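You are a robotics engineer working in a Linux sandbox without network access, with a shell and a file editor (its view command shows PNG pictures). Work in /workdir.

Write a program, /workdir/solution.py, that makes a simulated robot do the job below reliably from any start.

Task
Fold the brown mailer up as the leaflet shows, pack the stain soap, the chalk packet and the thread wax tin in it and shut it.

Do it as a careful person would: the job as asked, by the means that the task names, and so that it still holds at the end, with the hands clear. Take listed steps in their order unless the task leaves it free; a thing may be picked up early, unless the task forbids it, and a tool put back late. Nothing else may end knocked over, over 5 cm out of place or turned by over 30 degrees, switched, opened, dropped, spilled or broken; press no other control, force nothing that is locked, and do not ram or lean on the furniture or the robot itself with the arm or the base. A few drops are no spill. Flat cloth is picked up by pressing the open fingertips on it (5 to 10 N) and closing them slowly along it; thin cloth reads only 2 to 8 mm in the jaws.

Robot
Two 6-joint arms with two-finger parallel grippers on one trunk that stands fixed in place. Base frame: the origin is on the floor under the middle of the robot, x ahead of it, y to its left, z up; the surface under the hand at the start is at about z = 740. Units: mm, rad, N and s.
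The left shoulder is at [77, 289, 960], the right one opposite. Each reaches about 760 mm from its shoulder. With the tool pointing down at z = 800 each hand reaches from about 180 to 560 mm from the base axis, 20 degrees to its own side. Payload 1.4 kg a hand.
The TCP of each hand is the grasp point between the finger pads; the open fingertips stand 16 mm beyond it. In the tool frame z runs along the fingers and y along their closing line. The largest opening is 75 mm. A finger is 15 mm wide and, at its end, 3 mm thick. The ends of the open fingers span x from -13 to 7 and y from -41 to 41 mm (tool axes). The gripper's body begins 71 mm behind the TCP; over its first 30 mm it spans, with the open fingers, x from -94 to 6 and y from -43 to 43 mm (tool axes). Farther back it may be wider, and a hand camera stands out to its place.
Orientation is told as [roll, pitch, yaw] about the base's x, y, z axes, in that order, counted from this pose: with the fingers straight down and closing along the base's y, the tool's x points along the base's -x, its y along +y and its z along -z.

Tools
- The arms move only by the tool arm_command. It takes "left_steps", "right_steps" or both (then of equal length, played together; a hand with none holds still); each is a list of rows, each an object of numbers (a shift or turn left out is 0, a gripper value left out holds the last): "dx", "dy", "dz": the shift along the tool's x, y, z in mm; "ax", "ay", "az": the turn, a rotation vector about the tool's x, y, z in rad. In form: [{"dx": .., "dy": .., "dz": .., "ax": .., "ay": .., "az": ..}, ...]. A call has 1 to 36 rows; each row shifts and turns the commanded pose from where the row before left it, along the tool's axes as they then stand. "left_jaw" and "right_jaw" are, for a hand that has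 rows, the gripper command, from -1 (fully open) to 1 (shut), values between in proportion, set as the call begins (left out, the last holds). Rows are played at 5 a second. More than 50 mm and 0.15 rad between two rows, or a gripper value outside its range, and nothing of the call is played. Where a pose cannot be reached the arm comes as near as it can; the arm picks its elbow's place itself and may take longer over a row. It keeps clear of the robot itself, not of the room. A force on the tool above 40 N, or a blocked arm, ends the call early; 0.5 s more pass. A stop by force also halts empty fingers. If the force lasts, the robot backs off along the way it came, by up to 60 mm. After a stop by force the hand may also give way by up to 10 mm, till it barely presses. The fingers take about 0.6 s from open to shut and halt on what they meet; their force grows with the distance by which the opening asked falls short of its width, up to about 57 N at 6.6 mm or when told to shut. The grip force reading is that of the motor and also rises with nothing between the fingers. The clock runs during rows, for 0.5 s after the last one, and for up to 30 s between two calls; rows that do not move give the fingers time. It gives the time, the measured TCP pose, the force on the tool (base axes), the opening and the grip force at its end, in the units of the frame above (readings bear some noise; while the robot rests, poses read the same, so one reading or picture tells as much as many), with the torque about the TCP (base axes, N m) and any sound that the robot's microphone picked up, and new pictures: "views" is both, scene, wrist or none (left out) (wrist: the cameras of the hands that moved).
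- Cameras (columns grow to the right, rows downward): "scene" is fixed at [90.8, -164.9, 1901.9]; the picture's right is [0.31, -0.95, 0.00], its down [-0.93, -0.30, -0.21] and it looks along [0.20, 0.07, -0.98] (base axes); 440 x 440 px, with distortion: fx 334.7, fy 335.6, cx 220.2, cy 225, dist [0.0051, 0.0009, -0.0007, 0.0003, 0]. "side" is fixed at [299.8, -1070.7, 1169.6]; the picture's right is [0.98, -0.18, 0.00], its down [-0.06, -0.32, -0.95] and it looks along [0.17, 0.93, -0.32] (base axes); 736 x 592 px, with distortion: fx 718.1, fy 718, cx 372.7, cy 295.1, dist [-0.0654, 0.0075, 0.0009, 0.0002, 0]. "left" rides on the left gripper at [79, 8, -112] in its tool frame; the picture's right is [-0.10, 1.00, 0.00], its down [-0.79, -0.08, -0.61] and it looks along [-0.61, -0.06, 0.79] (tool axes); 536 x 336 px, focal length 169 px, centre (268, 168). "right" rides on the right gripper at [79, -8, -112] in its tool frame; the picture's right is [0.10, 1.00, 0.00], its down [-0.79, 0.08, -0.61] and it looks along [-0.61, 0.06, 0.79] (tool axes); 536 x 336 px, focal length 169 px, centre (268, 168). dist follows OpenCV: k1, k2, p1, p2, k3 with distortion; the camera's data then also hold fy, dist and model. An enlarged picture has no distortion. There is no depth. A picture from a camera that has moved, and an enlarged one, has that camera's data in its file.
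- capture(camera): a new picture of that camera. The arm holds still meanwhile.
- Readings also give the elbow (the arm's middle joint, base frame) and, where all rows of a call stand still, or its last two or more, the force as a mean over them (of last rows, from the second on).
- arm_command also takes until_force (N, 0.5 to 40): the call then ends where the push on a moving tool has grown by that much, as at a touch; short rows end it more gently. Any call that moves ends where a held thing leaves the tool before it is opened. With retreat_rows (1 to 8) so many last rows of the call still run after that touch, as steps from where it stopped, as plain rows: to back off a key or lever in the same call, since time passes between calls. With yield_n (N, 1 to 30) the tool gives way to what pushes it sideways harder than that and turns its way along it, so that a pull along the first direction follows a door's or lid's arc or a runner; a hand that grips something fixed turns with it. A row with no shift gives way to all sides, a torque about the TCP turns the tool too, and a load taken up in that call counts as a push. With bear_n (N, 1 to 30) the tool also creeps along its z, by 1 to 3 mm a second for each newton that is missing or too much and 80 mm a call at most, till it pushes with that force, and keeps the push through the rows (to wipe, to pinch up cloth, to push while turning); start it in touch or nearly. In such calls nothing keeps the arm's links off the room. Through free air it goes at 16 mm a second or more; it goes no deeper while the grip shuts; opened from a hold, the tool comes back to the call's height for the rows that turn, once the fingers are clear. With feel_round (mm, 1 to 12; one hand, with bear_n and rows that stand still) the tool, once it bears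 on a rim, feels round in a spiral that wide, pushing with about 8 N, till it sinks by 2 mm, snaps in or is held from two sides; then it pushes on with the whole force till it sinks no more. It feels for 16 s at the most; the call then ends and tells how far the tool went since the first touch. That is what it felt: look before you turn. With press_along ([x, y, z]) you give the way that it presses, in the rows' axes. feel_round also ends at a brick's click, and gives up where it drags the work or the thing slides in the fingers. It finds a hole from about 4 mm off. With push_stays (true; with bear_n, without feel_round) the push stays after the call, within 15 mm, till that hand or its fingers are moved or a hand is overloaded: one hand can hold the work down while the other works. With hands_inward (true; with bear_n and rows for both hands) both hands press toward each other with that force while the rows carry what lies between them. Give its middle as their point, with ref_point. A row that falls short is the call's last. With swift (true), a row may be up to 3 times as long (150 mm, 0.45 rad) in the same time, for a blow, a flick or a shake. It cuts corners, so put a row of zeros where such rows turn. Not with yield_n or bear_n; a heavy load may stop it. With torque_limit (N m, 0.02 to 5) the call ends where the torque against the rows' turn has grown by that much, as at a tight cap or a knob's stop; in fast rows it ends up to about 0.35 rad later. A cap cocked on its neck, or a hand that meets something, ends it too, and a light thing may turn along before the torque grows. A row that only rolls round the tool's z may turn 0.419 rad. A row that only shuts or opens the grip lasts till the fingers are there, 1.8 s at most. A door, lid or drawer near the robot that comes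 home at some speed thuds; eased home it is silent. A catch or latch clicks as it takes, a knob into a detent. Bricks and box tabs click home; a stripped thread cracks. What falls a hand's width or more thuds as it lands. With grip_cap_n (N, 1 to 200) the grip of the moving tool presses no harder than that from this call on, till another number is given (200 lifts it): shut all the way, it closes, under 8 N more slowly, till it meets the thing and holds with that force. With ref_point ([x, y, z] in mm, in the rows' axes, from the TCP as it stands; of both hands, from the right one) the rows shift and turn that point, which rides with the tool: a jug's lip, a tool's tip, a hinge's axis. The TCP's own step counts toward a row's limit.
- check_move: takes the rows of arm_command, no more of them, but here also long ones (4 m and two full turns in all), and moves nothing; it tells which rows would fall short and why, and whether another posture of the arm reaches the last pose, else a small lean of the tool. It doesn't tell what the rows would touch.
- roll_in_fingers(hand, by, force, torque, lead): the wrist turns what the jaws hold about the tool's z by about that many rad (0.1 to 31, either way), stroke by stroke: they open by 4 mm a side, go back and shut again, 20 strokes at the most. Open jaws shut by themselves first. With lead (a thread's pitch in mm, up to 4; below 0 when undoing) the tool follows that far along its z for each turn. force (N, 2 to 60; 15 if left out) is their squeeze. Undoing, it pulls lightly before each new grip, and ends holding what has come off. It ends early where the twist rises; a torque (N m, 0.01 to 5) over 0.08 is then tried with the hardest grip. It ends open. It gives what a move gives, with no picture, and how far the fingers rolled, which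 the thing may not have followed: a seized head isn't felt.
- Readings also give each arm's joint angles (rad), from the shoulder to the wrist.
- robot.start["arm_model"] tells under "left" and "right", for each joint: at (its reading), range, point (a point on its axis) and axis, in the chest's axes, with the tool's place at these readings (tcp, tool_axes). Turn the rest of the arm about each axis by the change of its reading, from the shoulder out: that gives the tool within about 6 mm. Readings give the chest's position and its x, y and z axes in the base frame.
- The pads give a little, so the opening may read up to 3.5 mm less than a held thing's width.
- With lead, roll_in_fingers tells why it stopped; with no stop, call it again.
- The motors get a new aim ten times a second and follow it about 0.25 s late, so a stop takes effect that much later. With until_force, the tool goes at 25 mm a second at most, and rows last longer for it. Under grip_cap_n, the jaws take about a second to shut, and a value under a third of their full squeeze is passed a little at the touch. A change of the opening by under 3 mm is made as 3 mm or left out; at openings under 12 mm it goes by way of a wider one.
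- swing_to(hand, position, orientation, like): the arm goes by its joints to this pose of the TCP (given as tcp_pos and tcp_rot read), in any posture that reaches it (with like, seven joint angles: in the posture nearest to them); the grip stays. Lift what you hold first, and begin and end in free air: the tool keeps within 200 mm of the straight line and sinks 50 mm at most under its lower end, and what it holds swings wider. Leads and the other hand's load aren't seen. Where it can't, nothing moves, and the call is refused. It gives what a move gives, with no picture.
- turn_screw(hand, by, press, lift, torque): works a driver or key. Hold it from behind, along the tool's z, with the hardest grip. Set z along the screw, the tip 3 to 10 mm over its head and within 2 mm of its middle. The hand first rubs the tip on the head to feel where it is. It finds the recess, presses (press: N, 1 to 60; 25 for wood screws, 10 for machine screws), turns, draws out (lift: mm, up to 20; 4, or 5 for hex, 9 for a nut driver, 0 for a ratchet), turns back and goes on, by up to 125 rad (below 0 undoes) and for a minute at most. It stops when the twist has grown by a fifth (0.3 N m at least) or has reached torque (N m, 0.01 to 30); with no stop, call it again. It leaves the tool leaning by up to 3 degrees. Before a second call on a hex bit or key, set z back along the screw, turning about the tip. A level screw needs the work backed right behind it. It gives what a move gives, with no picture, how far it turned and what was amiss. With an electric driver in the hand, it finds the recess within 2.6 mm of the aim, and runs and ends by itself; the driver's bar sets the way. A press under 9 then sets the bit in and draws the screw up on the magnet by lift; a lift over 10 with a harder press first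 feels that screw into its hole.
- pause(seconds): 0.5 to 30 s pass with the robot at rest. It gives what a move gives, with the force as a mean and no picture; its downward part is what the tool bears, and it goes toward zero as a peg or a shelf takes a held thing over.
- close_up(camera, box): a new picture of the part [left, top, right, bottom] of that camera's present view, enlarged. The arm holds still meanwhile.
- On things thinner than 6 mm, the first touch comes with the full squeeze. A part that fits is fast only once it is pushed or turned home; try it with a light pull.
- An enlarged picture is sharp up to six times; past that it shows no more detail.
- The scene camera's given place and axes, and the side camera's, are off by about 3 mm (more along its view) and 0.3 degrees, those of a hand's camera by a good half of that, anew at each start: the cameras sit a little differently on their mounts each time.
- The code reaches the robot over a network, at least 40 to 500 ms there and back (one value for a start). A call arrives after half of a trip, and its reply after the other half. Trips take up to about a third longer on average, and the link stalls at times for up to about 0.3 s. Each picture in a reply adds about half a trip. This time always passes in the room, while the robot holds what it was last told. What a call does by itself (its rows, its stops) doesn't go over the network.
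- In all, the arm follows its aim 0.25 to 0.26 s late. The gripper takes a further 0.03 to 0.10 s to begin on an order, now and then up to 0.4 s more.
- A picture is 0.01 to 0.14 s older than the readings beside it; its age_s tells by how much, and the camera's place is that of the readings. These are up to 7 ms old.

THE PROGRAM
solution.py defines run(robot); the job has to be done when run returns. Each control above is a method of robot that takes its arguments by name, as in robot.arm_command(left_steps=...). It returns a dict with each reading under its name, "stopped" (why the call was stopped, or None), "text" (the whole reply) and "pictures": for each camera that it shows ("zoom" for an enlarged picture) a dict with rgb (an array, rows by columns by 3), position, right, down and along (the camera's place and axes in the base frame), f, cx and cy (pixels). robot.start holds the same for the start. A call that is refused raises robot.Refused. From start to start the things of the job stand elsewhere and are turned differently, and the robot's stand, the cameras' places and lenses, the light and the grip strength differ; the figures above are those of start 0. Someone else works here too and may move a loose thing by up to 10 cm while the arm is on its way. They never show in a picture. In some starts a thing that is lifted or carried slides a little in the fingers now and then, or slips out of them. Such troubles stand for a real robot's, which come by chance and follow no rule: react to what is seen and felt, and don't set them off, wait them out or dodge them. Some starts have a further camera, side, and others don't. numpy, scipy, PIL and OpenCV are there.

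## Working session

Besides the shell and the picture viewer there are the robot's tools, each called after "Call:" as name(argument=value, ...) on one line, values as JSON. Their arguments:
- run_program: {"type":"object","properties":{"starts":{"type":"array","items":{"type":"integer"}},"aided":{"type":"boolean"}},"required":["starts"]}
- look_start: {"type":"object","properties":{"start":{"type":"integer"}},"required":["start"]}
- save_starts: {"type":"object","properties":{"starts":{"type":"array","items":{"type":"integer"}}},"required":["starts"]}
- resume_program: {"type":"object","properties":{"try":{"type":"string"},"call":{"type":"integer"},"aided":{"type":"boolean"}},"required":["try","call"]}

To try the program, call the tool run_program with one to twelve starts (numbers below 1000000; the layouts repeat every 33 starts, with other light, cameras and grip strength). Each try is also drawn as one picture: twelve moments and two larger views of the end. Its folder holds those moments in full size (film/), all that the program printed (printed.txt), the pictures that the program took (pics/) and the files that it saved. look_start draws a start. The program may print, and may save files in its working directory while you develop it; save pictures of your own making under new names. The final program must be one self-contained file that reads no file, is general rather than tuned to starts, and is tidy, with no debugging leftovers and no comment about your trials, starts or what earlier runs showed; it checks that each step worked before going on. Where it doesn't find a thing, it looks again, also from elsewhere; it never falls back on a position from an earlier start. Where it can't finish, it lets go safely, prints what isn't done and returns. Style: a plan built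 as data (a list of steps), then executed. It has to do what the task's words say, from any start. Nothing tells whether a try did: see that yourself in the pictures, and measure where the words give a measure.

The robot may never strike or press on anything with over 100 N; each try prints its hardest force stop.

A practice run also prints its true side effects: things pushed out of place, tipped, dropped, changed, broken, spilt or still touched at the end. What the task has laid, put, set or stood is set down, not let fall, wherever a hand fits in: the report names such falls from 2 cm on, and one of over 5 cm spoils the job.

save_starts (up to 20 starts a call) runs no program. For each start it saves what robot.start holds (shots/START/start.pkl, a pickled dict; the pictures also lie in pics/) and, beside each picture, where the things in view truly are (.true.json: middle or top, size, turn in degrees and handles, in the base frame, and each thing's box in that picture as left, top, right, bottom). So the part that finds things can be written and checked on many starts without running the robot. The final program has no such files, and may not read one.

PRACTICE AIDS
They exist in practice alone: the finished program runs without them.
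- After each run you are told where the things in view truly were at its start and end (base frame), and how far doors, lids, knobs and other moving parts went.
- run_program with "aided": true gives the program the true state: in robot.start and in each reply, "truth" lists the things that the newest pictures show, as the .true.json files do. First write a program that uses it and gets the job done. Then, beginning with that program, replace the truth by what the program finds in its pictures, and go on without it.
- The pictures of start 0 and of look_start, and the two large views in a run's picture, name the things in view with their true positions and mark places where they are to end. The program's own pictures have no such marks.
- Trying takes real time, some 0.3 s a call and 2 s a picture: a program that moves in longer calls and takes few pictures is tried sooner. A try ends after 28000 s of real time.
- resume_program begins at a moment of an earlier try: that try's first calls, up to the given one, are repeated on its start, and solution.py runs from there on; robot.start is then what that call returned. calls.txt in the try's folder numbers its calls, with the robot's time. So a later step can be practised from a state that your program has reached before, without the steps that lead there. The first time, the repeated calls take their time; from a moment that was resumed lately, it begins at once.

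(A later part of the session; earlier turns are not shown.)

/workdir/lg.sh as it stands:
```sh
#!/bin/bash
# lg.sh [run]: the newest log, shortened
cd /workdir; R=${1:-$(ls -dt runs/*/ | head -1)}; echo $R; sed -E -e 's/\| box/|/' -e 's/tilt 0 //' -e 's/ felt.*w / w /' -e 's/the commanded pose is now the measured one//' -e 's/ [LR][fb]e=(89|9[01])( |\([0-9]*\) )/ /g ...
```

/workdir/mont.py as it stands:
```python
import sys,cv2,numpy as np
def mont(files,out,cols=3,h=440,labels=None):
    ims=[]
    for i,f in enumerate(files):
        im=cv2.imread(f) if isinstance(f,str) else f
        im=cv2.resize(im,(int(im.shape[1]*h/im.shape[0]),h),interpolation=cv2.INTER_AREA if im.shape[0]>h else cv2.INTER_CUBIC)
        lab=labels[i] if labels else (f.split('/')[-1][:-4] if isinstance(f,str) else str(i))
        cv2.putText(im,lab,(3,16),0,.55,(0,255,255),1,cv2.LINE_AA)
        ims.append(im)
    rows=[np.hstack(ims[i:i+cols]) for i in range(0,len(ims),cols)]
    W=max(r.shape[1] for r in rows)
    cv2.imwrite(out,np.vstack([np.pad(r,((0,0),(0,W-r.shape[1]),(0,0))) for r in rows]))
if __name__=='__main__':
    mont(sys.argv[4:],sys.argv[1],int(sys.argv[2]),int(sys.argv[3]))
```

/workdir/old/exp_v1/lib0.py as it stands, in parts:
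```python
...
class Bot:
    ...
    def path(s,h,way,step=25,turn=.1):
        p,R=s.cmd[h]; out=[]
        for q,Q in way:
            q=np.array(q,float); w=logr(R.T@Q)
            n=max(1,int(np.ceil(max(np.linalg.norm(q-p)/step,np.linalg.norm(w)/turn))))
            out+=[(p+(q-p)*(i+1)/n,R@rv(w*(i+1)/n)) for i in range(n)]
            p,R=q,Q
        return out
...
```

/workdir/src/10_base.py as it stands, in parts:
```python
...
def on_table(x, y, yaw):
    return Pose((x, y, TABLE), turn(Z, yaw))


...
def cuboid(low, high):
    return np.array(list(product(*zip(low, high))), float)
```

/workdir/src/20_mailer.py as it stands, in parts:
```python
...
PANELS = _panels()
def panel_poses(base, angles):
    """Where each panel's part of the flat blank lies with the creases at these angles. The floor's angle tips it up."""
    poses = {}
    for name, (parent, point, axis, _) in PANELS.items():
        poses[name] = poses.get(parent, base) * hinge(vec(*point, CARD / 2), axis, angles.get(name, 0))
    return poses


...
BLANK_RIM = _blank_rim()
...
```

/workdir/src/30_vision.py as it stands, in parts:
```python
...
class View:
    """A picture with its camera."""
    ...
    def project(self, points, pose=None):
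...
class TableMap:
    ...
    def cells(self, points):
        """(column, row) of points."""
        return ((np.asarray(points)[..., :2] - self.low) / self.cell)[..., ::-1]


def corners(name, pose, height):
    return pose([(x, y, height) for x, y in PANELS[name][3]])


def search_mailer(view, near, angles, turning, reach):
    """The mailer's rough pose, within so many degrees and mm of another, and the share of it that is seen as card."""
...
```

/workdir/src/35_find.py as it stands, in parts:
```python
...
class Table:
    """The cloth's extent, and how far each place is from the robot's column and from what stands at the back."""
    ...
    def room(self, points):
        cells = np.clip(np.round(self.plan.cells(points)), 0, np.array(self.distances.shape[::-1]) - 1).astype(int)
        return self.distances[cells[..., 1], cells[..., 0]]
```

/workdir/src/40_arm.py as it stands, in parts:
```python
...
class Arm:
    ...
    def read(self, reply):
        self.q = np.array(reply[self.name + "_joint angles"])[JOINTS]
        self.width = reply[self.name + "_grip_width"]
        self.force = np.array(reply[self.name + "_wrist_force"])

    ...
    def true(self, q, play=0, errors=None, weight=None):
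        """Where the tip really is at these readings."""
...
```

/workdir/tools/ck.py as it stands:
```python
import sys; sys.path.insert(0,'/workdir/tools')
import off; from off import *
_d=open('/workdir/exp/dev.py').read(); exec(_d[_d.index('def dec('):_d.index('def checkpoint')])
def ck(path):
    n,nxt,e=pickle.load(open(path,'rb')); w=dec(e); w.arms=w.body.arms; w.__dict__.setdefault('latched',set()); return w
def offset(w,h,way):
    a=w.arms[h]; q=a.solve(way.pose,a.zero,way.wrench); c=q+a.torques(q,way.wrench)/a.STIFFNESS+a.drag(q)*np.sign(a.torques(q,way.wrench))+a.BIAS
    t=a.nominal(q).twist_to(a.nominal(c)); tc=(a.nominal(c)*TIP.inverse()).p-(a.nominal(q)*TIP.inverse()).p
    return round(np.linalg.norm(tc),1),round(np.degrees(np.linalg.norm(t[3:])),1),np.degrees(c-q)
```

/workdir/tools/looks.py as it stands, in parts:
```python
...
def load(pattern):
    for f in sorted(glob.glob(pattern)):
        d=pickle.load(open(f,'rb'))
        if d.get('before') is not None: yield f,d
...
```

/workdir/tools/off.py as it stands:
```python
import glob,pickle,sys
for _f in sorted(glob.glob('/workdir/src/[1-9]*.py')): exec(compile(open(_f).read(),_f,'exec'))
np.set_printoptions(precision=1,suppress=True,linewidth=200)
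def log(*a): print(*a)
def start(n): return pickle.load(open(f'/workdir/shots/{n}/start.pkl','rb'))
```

```bash
cd /workdir; ls runs/097_start5 runs/097_start5/film; N=60 ./lg.sh runs/097_start5; ls runs/097_start5/*.png runs/097_start5/*.jpg 2>/dev/null
```

```text
runs/097_start5:
calls.txt
ck_crease_back.pkl
film
film.png
log.txt
look_0169.pkl
pics
printed.txt
s000_crease_back1380.jpg
s001_crease_back1380.jpg
s002_crease_back1380.jpg
s003_crease_back1380.jpg
s004_crease_back1380.jpg
s005_crease_back1380.jpg
s006_crease_back1380.jpg
s007_crease_back1380.jpg
s008_crease_back1380.jpg
s009_crease_back1380.jpg
s010_crease_back1380.jpg
s011_crease_back1380.jpg
s012_crease_back1380.jpg
s013_crease_back1380.jpg
s014_crease_back1380.jpg
s015_crease_back.jpg
s016_trouble.jpg
s017_trouble.jpg
solution.py

runs/097_start5/film:
00_240s.png
01_240s.png
02_254s.png
03_254s.png
04_268s.png
05_268s.png
06_283s.png
07_283s.png
08_306s.png
09_306s.png
10_322s.png
11_322s.png
runs/097_start5
    133 crease_back:1380 r tip [ 46.5 -93.9  27.1] miss [ 4.5 -3.6 -3.8] read [0.3 3.7 2.6] w 56.2
[134] crease_back1380: floor=9(0) back=9(0) | 372 33 -29 tilt 9 err -6.4 1.1 -0.3
    135 crease_back:1380 r tip [ 45.  -86.5  53.1] miss [ 3.  -2.1 -2.6] read [0.1 2.8 3.4] w 56.2
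[136] crease_back1380: floor=17(0) front=2 back=17(0) Louter=2 Router=2 | 373 35 -29 tilt 17 err -7.4 -0.9 -0.3
    137 crease_back:1380 r tip [ 45.1 -78.8  74.7] miss [ 3.1 -3.4 -3.8] read [0.4 2.8 4.6] w 56.2
[138] crease_back1380: floor=23(0) front=4(0) back=23(0) Louter=2 Router=2 | 374 37 -29 tilt 23 err -8.4 -2.9 -0.3
    139 crease_back:1380 r tip [ 45.8 -69.1  93.9] miss [ 3.8 -5.4 -6.5] read [-0.1  4.5  5.2] w 56.3
[140] crease_back1380: floor=28(0) front=8(0) back=27(0) Router=2 | 375 39 -29 tilt 28 err -9.4 -4.9 -0.3
    141 crease_back:1380 r tip [ 45.5 -60.3 105.7] miss [  3.5 -10.6 -14.9] read [-2.1  2.9  8. ] w 56.4
[142] crease_back1380: floor=28(0) front=19(0) back=28(0) | 375 39 -29 tilt 28 err -9.4 -4.9 -0.3
    143 crease_back:1380 r tip [ 45.7 -51.4 113.9] miss [  3.7 -17.8 -25.2] read [-2.9  2.5  9.2] w 56.5
[144] crease_back1380: floor=28(0) front=28(0) back=28(0) | 375 39 -29 tilt 28 err -9.4 -4.9 -0.3
    145 crease_back:1380 r tip [ 44.3 -43.6 123. ] miss [  2.3 -25.7 -30.8] read [0.  6.5 6.2] w 56.5
[146] crease_back1380: floor=28(0) front=42(0) back=28(0) | 375 39 -29 tilt 28 err -9.4 -4.9 -0.3
    147 crease_back:1380 r tip [ 43.4 -28.7 135.6] miss [  1.4 -27.2 -30.3] read [1.6 8.4 2. ] w 56.4
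[148] crease_back1380: floor=28(0) front=63(0) back=28(0) | 375 39 -29 tilt 28 err -9.4 -4.9 -0.3
    149 crease_back:1380 r tip [ 45.4   6.7 160.4] miss [  3.4  -9.5 -15.4] read [0.7 1.2 1.5] w 56.0
[150] crease_back1380: floor=7(0) front=33(0) back=7(0) | 372 32 -29 tilt 7 err -6.4 2.1 -0.3
    151 crease_back:1380 r tip [ 45.5  37.  192.5] miss [3.5 2.3 9.1] read [ 2.1  5.8 -0.6] w 56.0
[152] crease_back1380: floor=7(0) front=33(0) back=7(0) | 372 32 -29 tilt 7 err -6.4 2.1 -0.3
    153 crease_back:1380 r tip [ 43.   54.9 193. ] miss [1.  1.  4.6] read [1.3 4.7 0.3] w 56.0
[154] crease_back1380: floor=7(0) front=33(0) back=7(0) | 372 32 -29 tilt 7 err -6.4 2.1 -0.3
    155 crease_back:1380 r tip [ 42.6  72.2 193.1] miss [ 0.6 -1.4  2. ] read [ 1.8  5.5 -0.1] w 56.0
[156] crease_back1380: floor=7(0) front=33(0) back=7(0) | 372 32 -29 tilt 7 err -6.4 2.1 -0.3
    157 crease_back:1380 r tip [ 43.2  90.3 189.2] miss [ 1.2 -2.9 -1.9] read [1.6 6.1 0. ] w 56.0
[158] crease_back1380: floor=7(0) front=33(0) back=7(0) | 372 32 -29 tilt 7 err -6.4 2.1 -0.3
    159 crease_back:1380 r tip [ 44.9 108.2 182.5] miss [ 2.9 -4.6 -6.2] read [ 2.2  5.3 -0.2] w 56.0
[160] crease_back1380: floor=7(0) front=33(0) back=7(0) | 371 32 -29 tilt 7 err -5.4 2.1 -0.3
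    161 crease_back:1380 r tip [ 46.  130.6 178.1] miss [ 4.  -1.9 -5. ] read [ 2.8  6.5 -0.1] w 56.0
[162] crease_back1380: floor=7(0) front=33(0) back=7(0) | 371 32 -29 tilt 7 err -5.4 2.1 -0.3
[169] crease_back: floor=7(15) front=33(0) back=7(16) Lbe=0 | 371 32 -29 tilt 7 err -4.9 1.9 -0.1
[169] TROUBLE in crease_back : <run_path>.Failed: the crease of the floor stands at 15 degrees @ ['check:1773']
     l tip [-182.5  151.4  303.9] miss [-2.2  2.6  3.9] read [-0.9 -1.1 -2.2] w 75.0
     r tip [  61.4 -287.9  301.1] miss [-1.1  0.4  1.1] read [ 0.6 -1.3  3. ] w 75.0
[171] trouble: floor=7(15) front=33(0) back=7(16) Lbe=0 | 371 32 -29 tilt 7 err -4.9 1.9 -0.1
runs/097_start5/film.png
runs/097_start5/s000_crease_back1380.jpg
runs/097_start5/s001_crease_back1380.jpg
runs/097_start5/s002_crease_back1380.jpg
runs/097_start5/s003_crease_back1380.jpg
runs/097_start5/s004_crease_back1380.jpg
runs/097_start5/s005_crease_back1380.jpg
runs/097_start5/s006_crease_back1380.jpg
runs/097_start5/s007_crease_back1380.jpg
runs/097_start5/s008_crease_back1380.jpg
runs/097_start5/s009_crease_back1380.jpg
runs/097_start5/s010_crease_back1380.jpg
runs/097_start5/s011_crease_back1380.jpg
runs/097_start5/s012_crease_back1380.jpg
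runs/097_start5/s013_crease_back1380.jpg
runs/097_start5/s014_crease_back1380.jpg
runs/097_start5/s015_crease_back.jpg
runs/097_start5/s016_trouble.jpg
runs/097_start5/s017_trouble.jpg
```

```bash
cd /workdir; python3 mont.py v/a.png 3 400 runs/097_start5/s002* runs/097_start5/s004* runs/097_start5/s006* runs/097_start5/film/04_268s.png runs/097_start5/film/05_268s.png runs/097_start5/film/06_283s.png
```

```text
(no output)
```

View /workdir/v/a.png

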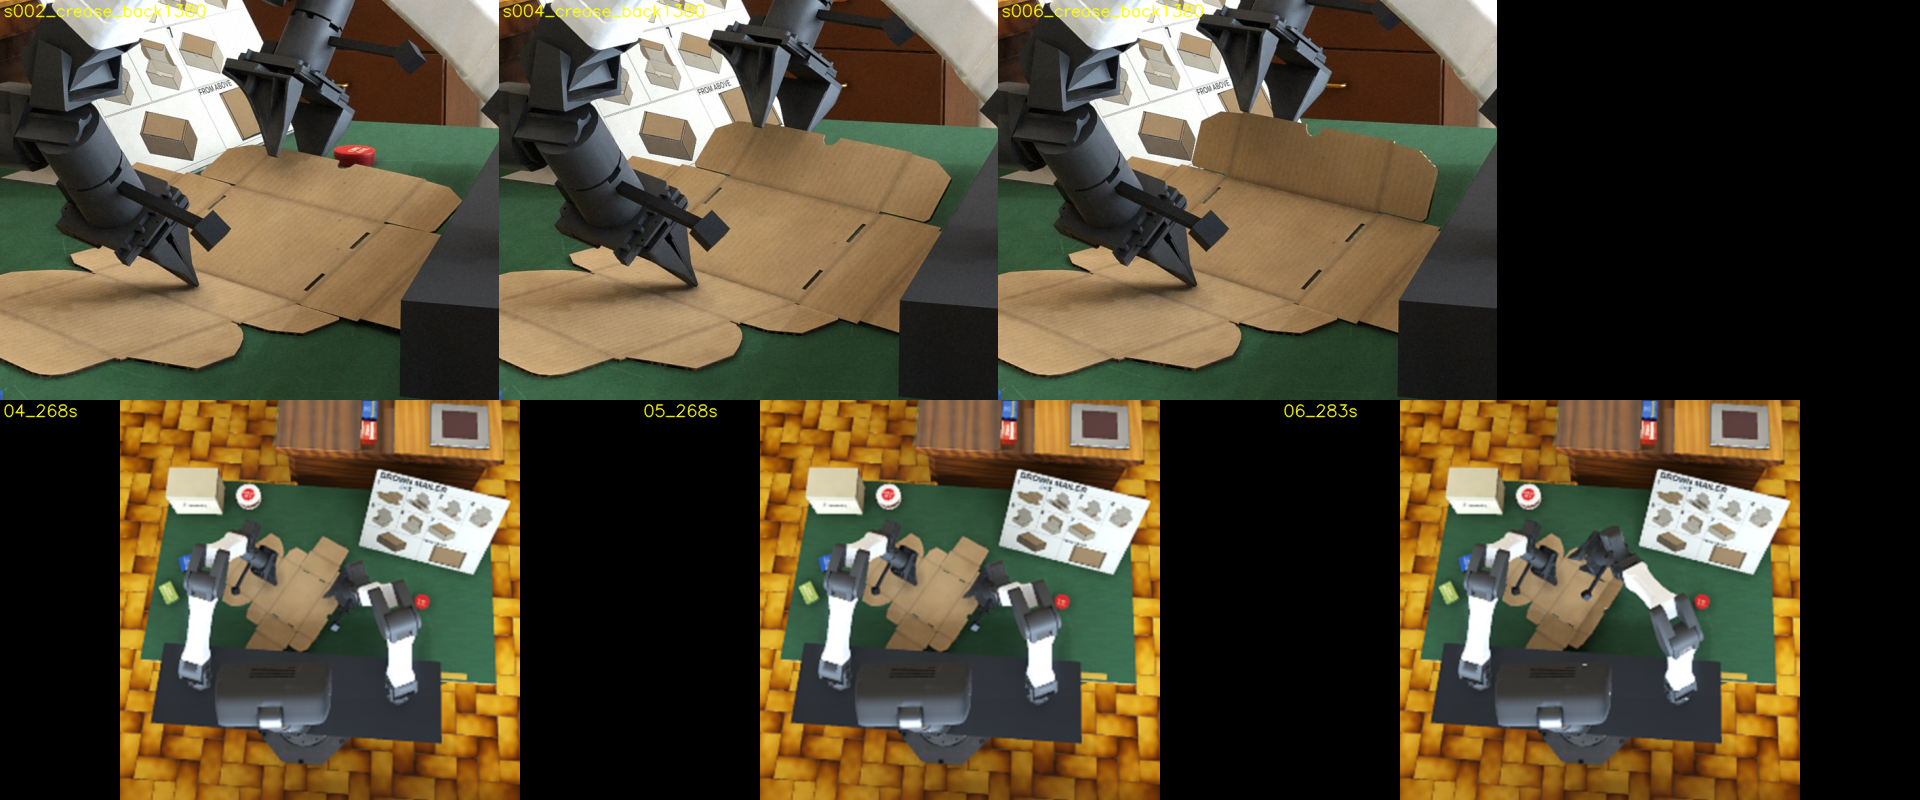

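```bash
cd /workdir; ls shots | head -30; ls shots/5/pics shots/0/pics; python3 mont.py v/a.png 3 520 shots/0/pics/*side.png shots/5/pics/*side.png shots/2/pics/*side.png shots/3/pics/*side.png shots/9/pics/*side.png shots/13/pics/*side.png
```

```text
0
1
10
11
12
13
14
15
16
17
18
19
2
3
4
5
6
7
8
9
shots/0/pics:
000_left.json
000_left.png
000_left.true.json
000_right.json
000_right.png
000_right.true.json
000_scene.json
000_scene.png
000_scene.true.json
000_side.json
000_side.png
000_side.true.json

shots/5/pics:
000_left.json
000_left.png
000_left.true.json
000_right.json
000_right.png
000_right.true.json
000_scene.json
000_scene.png
000_scene.true.json
000_side.json
000_side.png
000_side.true.json
```

View /workdir/v/a.png

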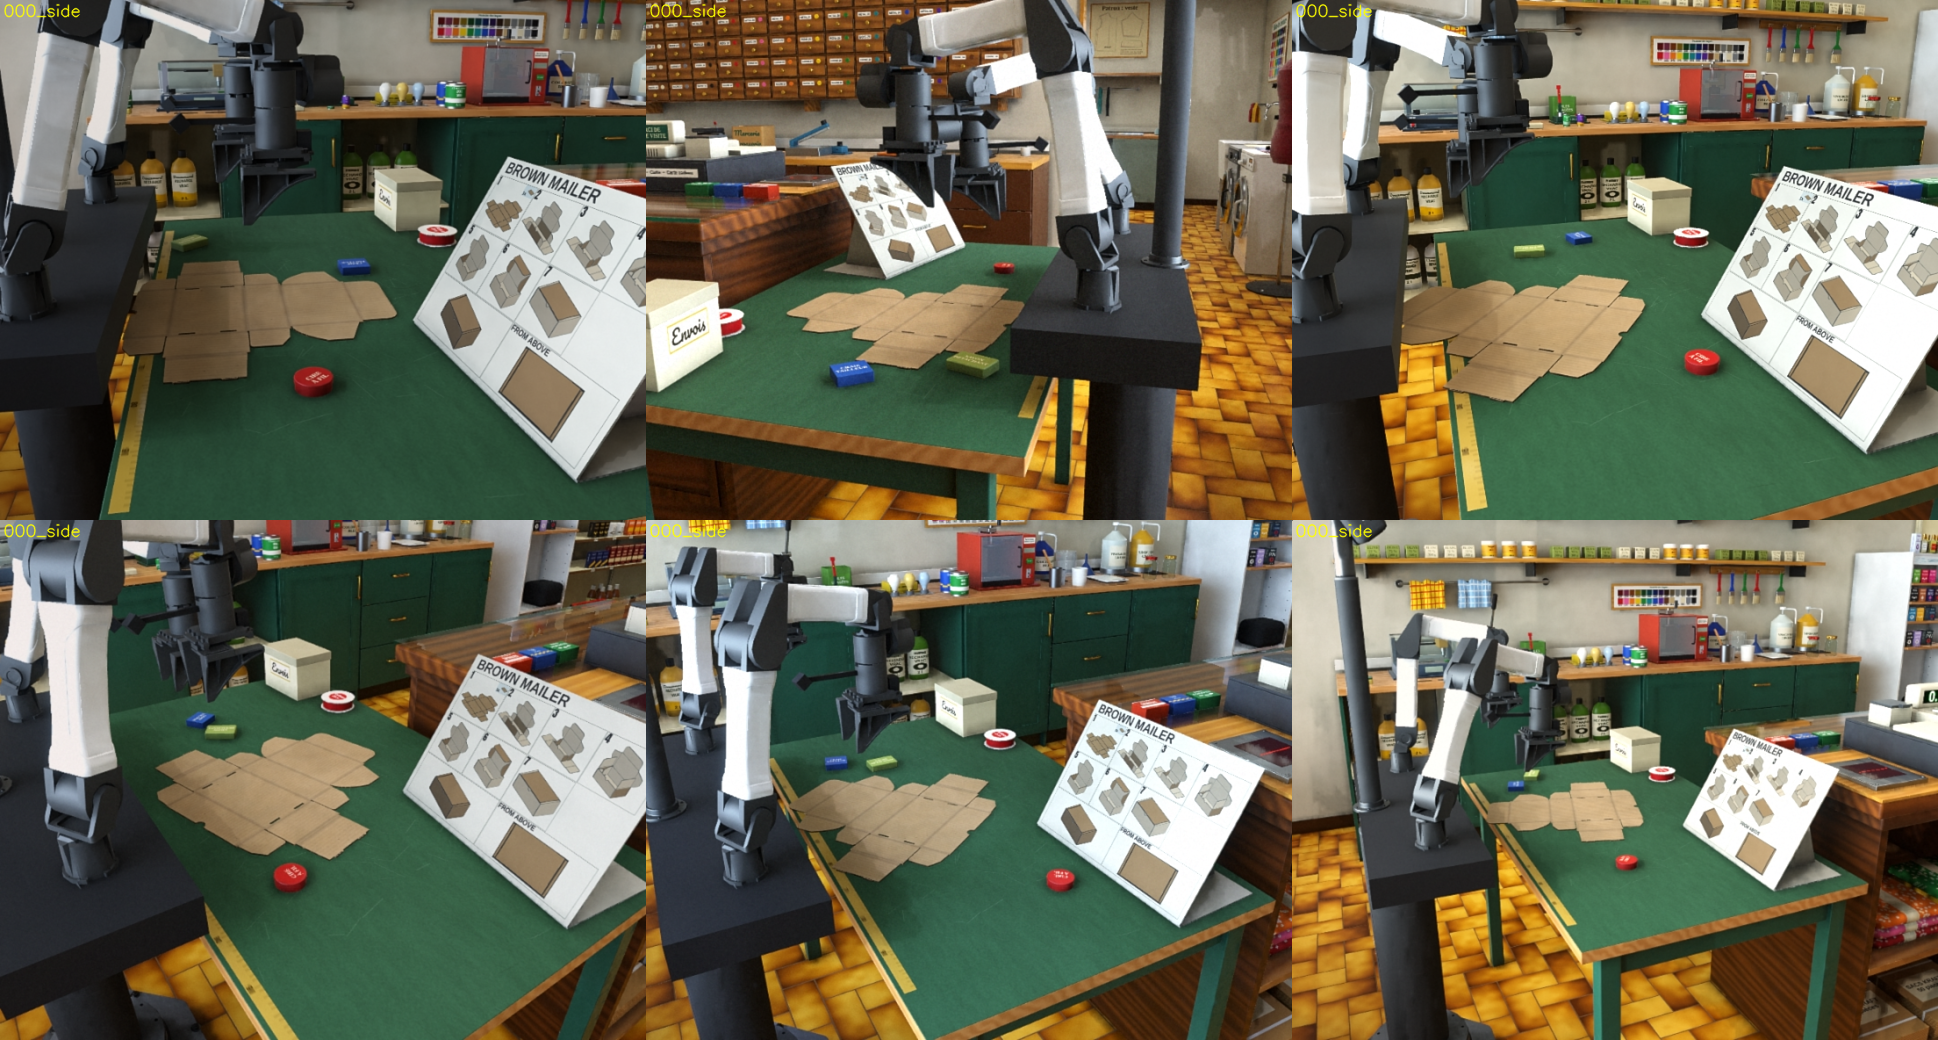

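```bash
cd /workdir; cat > /tmp/b.py <<'E'
import sys,pickle; sys.path.insert(0,'/workdir/tools')
from ck import *
out=[]
for s in (5,9,13):
    st=pickle.load(open(f'shots/{s}/start.pkl','rb')); v=View(st['pictures']['side']); im=cv2.resize(v.rgb[:,:,::-1],None,fx=2,fy=2)
    print(st['chest position'])
    C=cuboid((-70,-400,820),(150,400,880))
    for i in range(8):
        for j in range(i):
            if (C[i]!=C[j]).sum()==1:
                P=v.project(np.linspace(C[i],C[j],30))*2
                cv2.polylines(im,[P.astype(np.int32)],False,(0,255,255),1)
    cv2.imwrite(f'v/b{s}.png',im)
E
python3 /tmp/b.py; python3 mont.py v/a.png 3 560 v/b5.png v/b9.png v/b13.png
```

```text
[-0.0, 0.0, 960.1]
[0.1, -0.1, 960.2]
[0.2, -0.1, 960.0]
```

View /workdir/v/a.png

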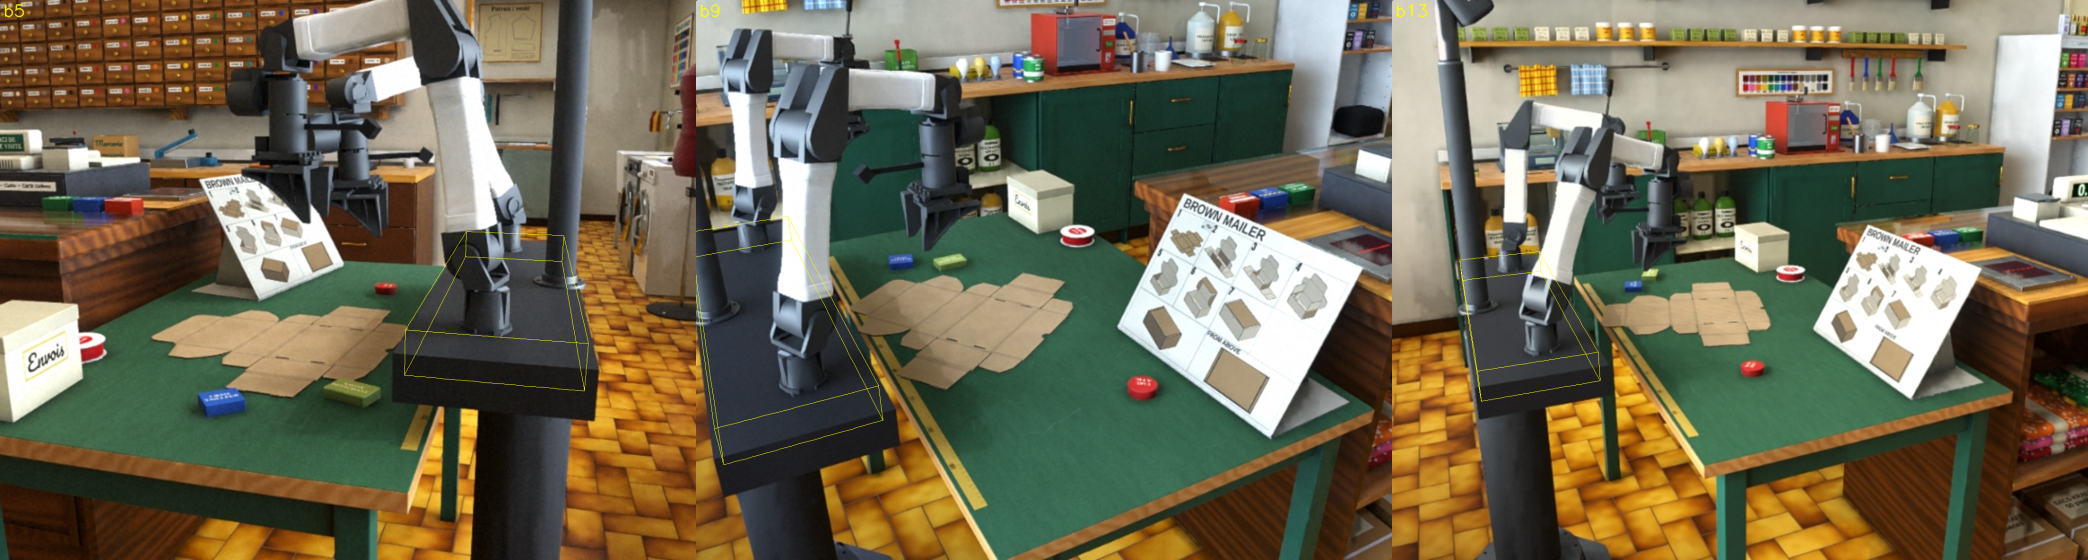

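```bash
cd /workdir; cat > /tmp/b.py <<'E'
import sys,pickle; sys.path.insert(0,'/workdir/tools')
from ck import *
V={s:View(pickle.load(open(f'shots/{s}/start.pkl','rb'))['pictures']['side']) for s in (5,9,13)}
obs={5:[(393,366),(393,407),(598,366),(596,419)],13:[(222,372),(220,398),(85,390),(87,417)],9:[(201,418),(202,446),(7,462),(13,490)]}
def f(p):
    xf,xb,y,zt,zb=p; r=[]
    for s in obs:
        k=1 if s==5 else -1
        r+=list((V[s].project(np.array([(xf,k*y,zt),(xf,k*y,zb),(xb,k*y,zt),(xb,k*y,zb)]))-np.array(obs[s])/(560/V[s].rgb.shape[0])).ravel())
    return r
o=least_squares(f,[150,-70,400,880,820],loss='soft_l1'); print(o.x,np.round(o.fun))
for s in range(20):
    print(s, end=' ')
E
python3 /tmp/b.py; cat src/35_find.py | sed -n 1,70p; grep -n "class Table" -A45 src/30_vision.py
```

```text
[158.1 -80.3 441.6 857.6 802.5] [-1. -9. -1. -8.  1.  9. -1.  0. -6. -1. -2. -1. -3.  3. -1.  4. -3. -6. -0. -2. 10.  1. 13.  7.]
0 1 2 3 4 5 6 7 8 9 10 11 12 13 14 15 16 17 18 19 

def item_from_outline(item, hull, eye, floor):
    """The pose of a thing whose picture, laid on the plane of its top, has this outline; and the error in size."""
    yaw = cv2.minAreaRect(hull.astype(np.float32))[2]
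    spread = (eye[2] - floor) / (eye[2] - floor - item.height)
    fits = []
    for yaw in (yaw, yaw + 90):
        middle, error = np.zeros(2), 0
        for axis, size in zip(turn(Z, yaw)[:2, :2].T, (item.length, item.width)):
            low, high, foot = (hull @ axis).min(), (hull @ axis).max(), eye[:2] @ axis
            if foot < low:
                place, low = high - size / 2, foot + (low - foot) * spread
            elif foot > high:
                place, high = low + size / 2, foot + (high - foot) * spread
            else:
                place = (low + high) / 2
            middle, error = middle + place * axis, error + (high - low - size) ** 2
        fits.append((Pose((*middle, floor), turn(Z, yaw)), np.sqrt(error)))
    return min(fits, key=lambda fit: fit[1])


def find_item(view, item, low, high, floor=TABLE, tolerance=12):
    """The pose of a thing that lies flat between two corners, or None."""
    plan = TableMap(view, floor + item.height, 1.0, low, high)
    red, blue = chroma(plan.rgb)
    mask = (red > item.red[0]) & (red < item.red[1]) & (blue > item.blue[0]) & (blue < item.blue[1]) & plan.seen
    mask = cv2.morphologyEx(mask.astype(np.uint8), cv2.MORPH_OPEN, np.ones((5, 5), np.uint8))
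    mask = cv2.morphologyEx(mask, cv2.MORPH_CLOSE, np.ones((11, 11), np.uint8))
    white = (np.abs(red) < 0.1) & (np.abs(blue) < 0.12) & (plan.rgb[..., 1] > 140)
    found = [(None, tolerance)]
    for contour in cv2.findContours(mask, cv2.RETR_EXTERNAL, cv2.CHAIN_APPROX_SIMPLE)[0]:
        hull = cv2.convexHull(contour)
        ring = np.zeros_like(mask)
        if cv2.contourArea(hull) > 900 and white[cv2.polylines(ring, [hull], True, 1, 14) > mask].mean() < 0.35:
            found.append(item_from_outline(item, hull[:, 0, ::-1] + plan.low, view.pose.p, floor))
    return min(found, key=lambda fit: fit[1])[0]


class Table:
    """The cloth's extent, and how far each place is from the robot's column and from what stands at the back."""

    def __init__(self, view, blank):
        self.plan = plan = TableMap(view, TABLE, 5.0, (-100, -800), (1100, 800))
        cloth = is_cloth(plan.rgb) & plan.seen
        xs, ys = plan.points[cloth.sum(1) > 25, 0, 0], plan.points[0, cloth.sum(0) > 25, 1]
        if not (len(xs) and len(ys)):
            raise Failed("the table is not in the picture")
        self.low, self.high = vec(xs[0], ys[0]), vec(xs[-1], ys[-1])
        card = cv2.dilate(view.sample(view.project(plan.points), silhouette(view, panel_poses(blank, {}))), np.ones((7, 7))) > 0
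        behind = (plan.points[..., 0] > self.low[0] + 330) & (self.inset(plan.points) > 10)
        taken = cv2.morphologyEx((plan.seen & behind & ~cloth & ~card).astype(np.uint8), cv2.MORPH_OPEN, np.ones((4, 4)))
        _, labels, stats, _ = cv2.connectedComponentsWithStats(taken)
        taken = (taken > 0) & (stats[labels, cv2.CC_STAT_AREA] * plan.cell ** 2 > 6000)
        taken |= np.linalg.norm(plan.points[..., :2], axis=-1) < 100
        self.distances = cv2.distanceTransform((~taken).astype(np.uint8), cv2.DIST_L2, 5) * plan.cell

    def inset(self, points):
        """How far points lie inside the table's edges."""
        return np.minimum(points[..., :2] - self.low, self.high - points[..., :2]).min(-1)

    def room(self, points):
        cells = np.clip(np.round(self.plan.cells(points)), 0, np.array(self.distances.shape[::-1]) - 1).astype(int)
        return self.distances[cells[..., 1], cells[..., 0]]
55:class TableMap:
56-    """A picture laid out on a level plane; rows run along x and columns along y."""
57-
58-    def __init__(self, view, height, cell, low=(60, -760), high=(1000, 760)):
59-        self.cell, self.low = cell, vec(*low)
60-        xs, ys = np.meshgrid(*(np.arange(a, b, cell) for a, b in zip(low, high)), indexing="ij")
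61-        self.points = np.stack([xs, ys, np.full_like(xs, height)], -1).astype(float)
62-        uv = view.project(self.points)
63-        self.rgb, self.seen = view.sample(uv), view.inside(uv, 1)
64-
65-    def cells(self, points):
66-        """(column, row) of points."""
67-        return ((np.asarray(points)[..., :2] - self.low) / self.cell)[..., ::-1]
68-
69-
70-def corners(name, pose, height):
71-    return pose([(x, y, height) for x, y in PANELS[name][3]])
72-
73-
74-def search_mailer(view, near, angles, turning, reach):
75-    """The mailer's rough pose, within so many degrees and mm of another, and the share of it that is seen as card."""
76-    plan, eye = TableMap(view, TABLE + CARD, 5.0, near.p[:2] - 375 - reach, near.p[:2] + 376 + reach), view.pose.p
77-    evidence = (plan.seen * (is_card(plan.rgb) - 1.0 * is_cloth(plan.rgb))).astype(np.float32)
78-    best = (-np.inf, None, 0)
79-    for yaw in near.yaw + np.arange(-turning, turning + 1, 4):
80-        shape = np.zeros((151, 151), np.uint8)
81-        for name, pose in panel_poses(on_table(*near.p[:2], yaw), angles).items():
82-            rays = corners(name, pose, CARD) - eye
83-            shadow = eye + rays * (TABLE + CARD - eye[2]) / rays[:, 2:]
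84-            cv2.fillPoly(shape, [np.round((plan.cells(shadow) - reach / plan.cell) * 16).astype(np.int32)], 1, shift=4)
85-        template = 2.0 * shape - cv2.dilate(shape, np.ones((9, 9), np.uint8))
86-        _, score, _, (col, row) = cv2.minMaxLoc(cv2.matchTemplate(evidence, template.astype(np.float32), cv2.TM_CCORR))
87-        if score > best[0]:
88-            share = (evidence[row:row + 151, col:col + 151][shape > 0] > 0).mean()
89-            best = (score, on_table(*plan.points[row + 75, col + 75, :2], yaw), share)
90-    return best[1:]
91-
92-
93-def image_normals(view, points, normals, tangents):
94-    uv = view.project(points)
95-    t = view.project(points + tangents) - uv
96-    n = np.stack([-t[:, 1], t[:, 0]], 1) / (np.linalg.norm(t, axis=1)[:, None] + 1e-9)
97-    return uv, n * np.sign(((view.project(points + normals) - uv) * n).sum(1))[:, None]
98-
99-
100-def peak_offsets(strength, steps):
```

```bash
cd /workdir; cat tools/t_table.py tools/ck.py; python3 - <<'E'
import json
for s in range(20):
    T=json.load(open(f'/workdir/shots/{s}/pics/000_scene.true.json'))
    T=T if isinstance(T,list) else T.get('things',T)
    print(s,[(t['name'][:8],[round(x) for x in t.get('centre',t.get('top'))[:2]],round(t.get('yaw',0))) for t in T if 'mailer ' not in t['name'] and t['name'] not in('stain soap','chalk packet','thread wax tin','brown mailer')])
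print([ (t['name'],t.get('size')) for t in T if 'mailer ' not in t['name']])
E
```

```text
exec(open('/workdir/tools/off.py').read())
import json
ims=[]
for n in range(20):
    v=View(start(n)['pictures']['scene']); m=[t for t in json.load(open(f'shots/{n}/pics/000_scene.true.json'))['things'] if t['name']=='brown mailer']
    b=on_table(*m[0]['centre'][:2],m[0]['yaw']) if m else search_blank(v)[0]
    t=Table(v,b); im=t.plan.rgb.astype(np.uint8)[:,:,::-1].copy(); im[t.distances==0]=(im[t.distances==0]*.5+[127,0,127]).astype(np.uint8)
    lo,hi=t.plan.cells(t.low).astype(int),t.plan.cells(t.high).astype(int); cv2.rectangle(im,tuple(lo),tuple(hi),(0,255,255),1)
    for p in raising_place(t)(BLANK_RIM[0]): im[tuple(t.plan.cells(p)[::-1].astype(int))]=(255,255,255)
    im=im[::-1,::-1].copy(); cv2.putText(im,str(n),(3,20),0,.7,(0,255,255),2); ims.append(im)
cv2.imwrite('v/a.png',np.vstack([np.hstack(ims[i:i+5]) for i in range(0,20,5)]))
import sys; sys.path.insert(0,'/workdir/tools')
import off; from off import *
_d=open('/workdir/exp/dev.py').read(); exec(_d[_d.index('def dec('):_d.index('def checkpoint')])
def ck(path):
    n,nxt,e=pickle.load(open(path,'rb')); w=dec(e); w.arms=w.body.arms; w.__dict__.setdefault('latched',set()); return w
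def offset(w,h,way):
    a=w.arms[h]; q=a.solve(way.pose,a.zero,way.wrench); c=q+a.torques(q,way.wrench)/a.STIFFNESS+a.drag(q)*np.sign(a.torques(q,way.wrench))+a.BIAS
    t=a.nominal(q).twist_to(a.nominal(c)); tc=(a.nominal(c)*TIP.inverse()).p-(a.nominal(q)*TIP.inverse()).p
    return round(np.linalg.norm(tc),1),round(np.degrees(np.linalg.norm(t[3:])),1),np.degrees(c-q)
0 []
1 []
2 []
3 []
4 []
5 []
6 []
7 []
8 []
9 []
10 []
11 []
12 []
13 []
14 []
15 []
16 []
17 []
18 []
19 []
[('brown mailer', [206.0, 123.0, 3.0]), ('stain soap', [72.0, 46.0, 18.0]), ('chalk packet', [56.0, 50.0, 17.0]), ('thread wax tin', [52.0, 52.0, 17.0])]
```

```bash
cd /workdir; cat > /tmp/r.py <<'E'
exec(open('/workdir/tools/off.py').read())
import json
ims=[]
def beam_x(yaw):
    P=np.concatenate([corners(n,p,0) for a in range(10,110,4) for n,p in panel_poses(on_table(0,0,yaw),{'floor':a}).items()])
    return 168-P[(P[:,2]>795)&(P[:,2]<866),0].min()
B={y:beam_x(y) for y in (-20,-28,-34,-40,-46,-52,-60)}; print(B)
for n in range(20):
    v=View(start(n)['pictures']['scene']); m=[t for t in json.load(open(f'shots/{n}/pics/000_scene.true.json'))['things'] if t['name']=='brown mailer']
    b=on_table(*m[0]['centre'][:2],m[0]['yaw']) if m else search_mailer(v,on_table(450,0,0),dict.fromkeys(PANELS,0),180,300)[0]
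    t=Table(v,b); out=[]
    for yaw,x in B.items():
        x=max(x,t.low[0]+80)
        R=[(t.room(on_table(x+5,y,yaw)(BLANK_RIM[0])).min()) for y in range(-60,81,10)]
        k=np.argmax(np.minimum(R,40)-np.abs(np.arange(-60,81,10)+20)/100); out.append('%d:%d,%d r%d'%(yaw,x,k*10-60,R[k]))
    print(n,t.low,*out)
    im=t.plan.rgb.astype(np.uint8)[:,:,::-1].copy(); im[t.distances==0]=(im[t.distances==0]*.5+[127,0,127]).astype(np.uint8)
    for p in on_table(max(B[-40],t.low[0]+80),-20,-40)(BLANK_RIM[0]): im[tuple(t.plan.cells(p)[::-1].astype(int))]=(255,255,255)
    im=im[::-1,::-1].copy(); cv2.putText(im,str(n),(3,20),0,.7,(0,255,255),2); ims.append(im)
cv2.imwrite('v/a.png',np.vstack([np.hstack(ims[i:i+5]) for i in range(0,20,5)]))
E
python3 /tmp/r.py
```

```text
{-20: np.float64(413.1010821617891), -28: np.float64(404.3352183320532), -34: np.float64(394.72933443722934), -40: np.float64(382.63935650814767), -46: np.float64(368.1977448729898), -52: np.float64(351.56272485093206), -60: np.float64(335.98501398496217)}
0 [ 200. -640.] -20:413,-20 r0 -28:404,-20 r0 -34:394,-20 r0 -40:382,-20 r0 -46:368,-20 r0 -52:351,-20 r0 -60:335,-20 r0
1 [ 135. -640.] -20:413,60 r39 -28:404,80 r32 -34:394,80 r21 -40:382,20 r10 -46:368,40 r5 -52:351,-10 r17 -60:335,10 r30
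2 [ 250. -685.] -20:413,-20 r75 -28:404,-20 r76 -34:394,-20 r79 -40:382,-20 r90 -46:368,-20 r90 -52:351,-20 r75 -60:335,-20 r70
3 [ 180. -695.] -20:413,-20 r75 -28:404,-20 r76 -34:394,-20 r79 -40:382,-20 r90 -46:368,-20 r90 -52:351,-20 r75 -60:335,-20 r70
4 [ 175. -695.] -20:413,0 r46 -28:404,0 r42 -34:394,10 r43 -40:382,30 r40 -46:368,50 r46 -52:351,40 r45 -60:335,30 r42
5 [ 125. -640.] -20:413,-20 r0 -28:404,-20 r0 -34:394,-20 r0 -40:382,-20 r0 -46:368,-20 r0 -52:351,-40 r25 -60:335,-30 r43
6 [ 300. -595.] -20:413,-20 r75 -28:404,-20 r76 -34:394,-20 r79 -40:382,-20 r90 -46:380,-20 r100 -52:380,-20 r105 -60:380,-20 r115
7 [ 285. -645.] -20:413,-20 r75 -28:404,-20 r76 -34:394,-20 r79 -40:382,-20 r90 -46:368,-20 r90 -52:365,-20 r90 -60:365,-20 r100
8 [ 180. -680.] -20:413,-20 r70 -28:404,-20 r53 -34:394,-20 r59 -40:382,-20 r72 -46:368,-20 r78 -52:351,-20 r75 -60:335,-20 r70
9 [ 220. -635.] -20:413,-20 r66 -28:404,-20 r72 -34:394,-20 r79 -40:382,-20 r89 -46:368,-20 r90 -52:351,-20 r75 -60:335,-20 r70
10 [ 185. -740.] -20:413,-20 r75 -28:404,-20 r76 -34:394,-20 r79 -40:382,-20 r90 -46:368,-20 r90 -52:351,-20 r75 -60:335,-20 r70
11 [ 280. -595.] -20:413,-20 r74 -28:404,-20 r76 -34:394,-20 r79 -40:382,-20 r90 -46:368,-20 r90 -52:360,-20 r85 -60:360,-20 r95
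12 [ 200. -695.] -20:413,-20 r0 -28:404,-20 r0 -34:394,-20 r0 -40:382,-20 r0 -46:368,-20 r0 -52:351,-20 r0 -60:335,-20 r0
13 [ 290. -635.] -20:413,-20 r75 -28:404,-20 r76 -34:394,-20 r79 -40:382,-20 r90 -46:370,-20 r90 -52:370,-20 r95 -60:370,-20 r105
14 [ 205. -640.] -20:413,0 r45 -28:404,20 r46 -34:394,0 r42 -40:382,-10 r45 -46:368,-20 r52 -52:351,-20 r75 -60:335,-20 r70
15 [ 220. -690.] -20:413,-20 r75 -28:404,-20 r76 -34:394,-20 r79 -40:382,-20 r90 -46:368,-20 r90 -52:351,-20 r75 -60:335,-20 r70
16 [ 170. -645.] -20:413,10 r45 -28:404,40 r45 -34:394,50 r46 -40:382,30 r42 -46:368,20 r42 -52:351,-20 r47 -60:335,-20 r70
17 [ 325. -535.] -20:413,-20 r75 -28:405,-20 r77 -34:405,-20 r90 -40:405,-20 r109 -46:405,-20 r125 -52:405,-20 r130 -60:405,-20 r108
18 [ 205. -590.] -20:413,-20 r0 -28:404,-20 r0 -34:394,-20 r0 -40:382,-60 r7 -46:368,-60 r10 -52:351,-60 r25 -60:335,-50 r40
19 [ 180. -595.] -20:413,30 r42 -28:404,0 r39 -34:394,-10 r39 -40:382,-20 r60 -46:368,-20 r87 -52:351,-20 r75 -60:335,-20 r70
```

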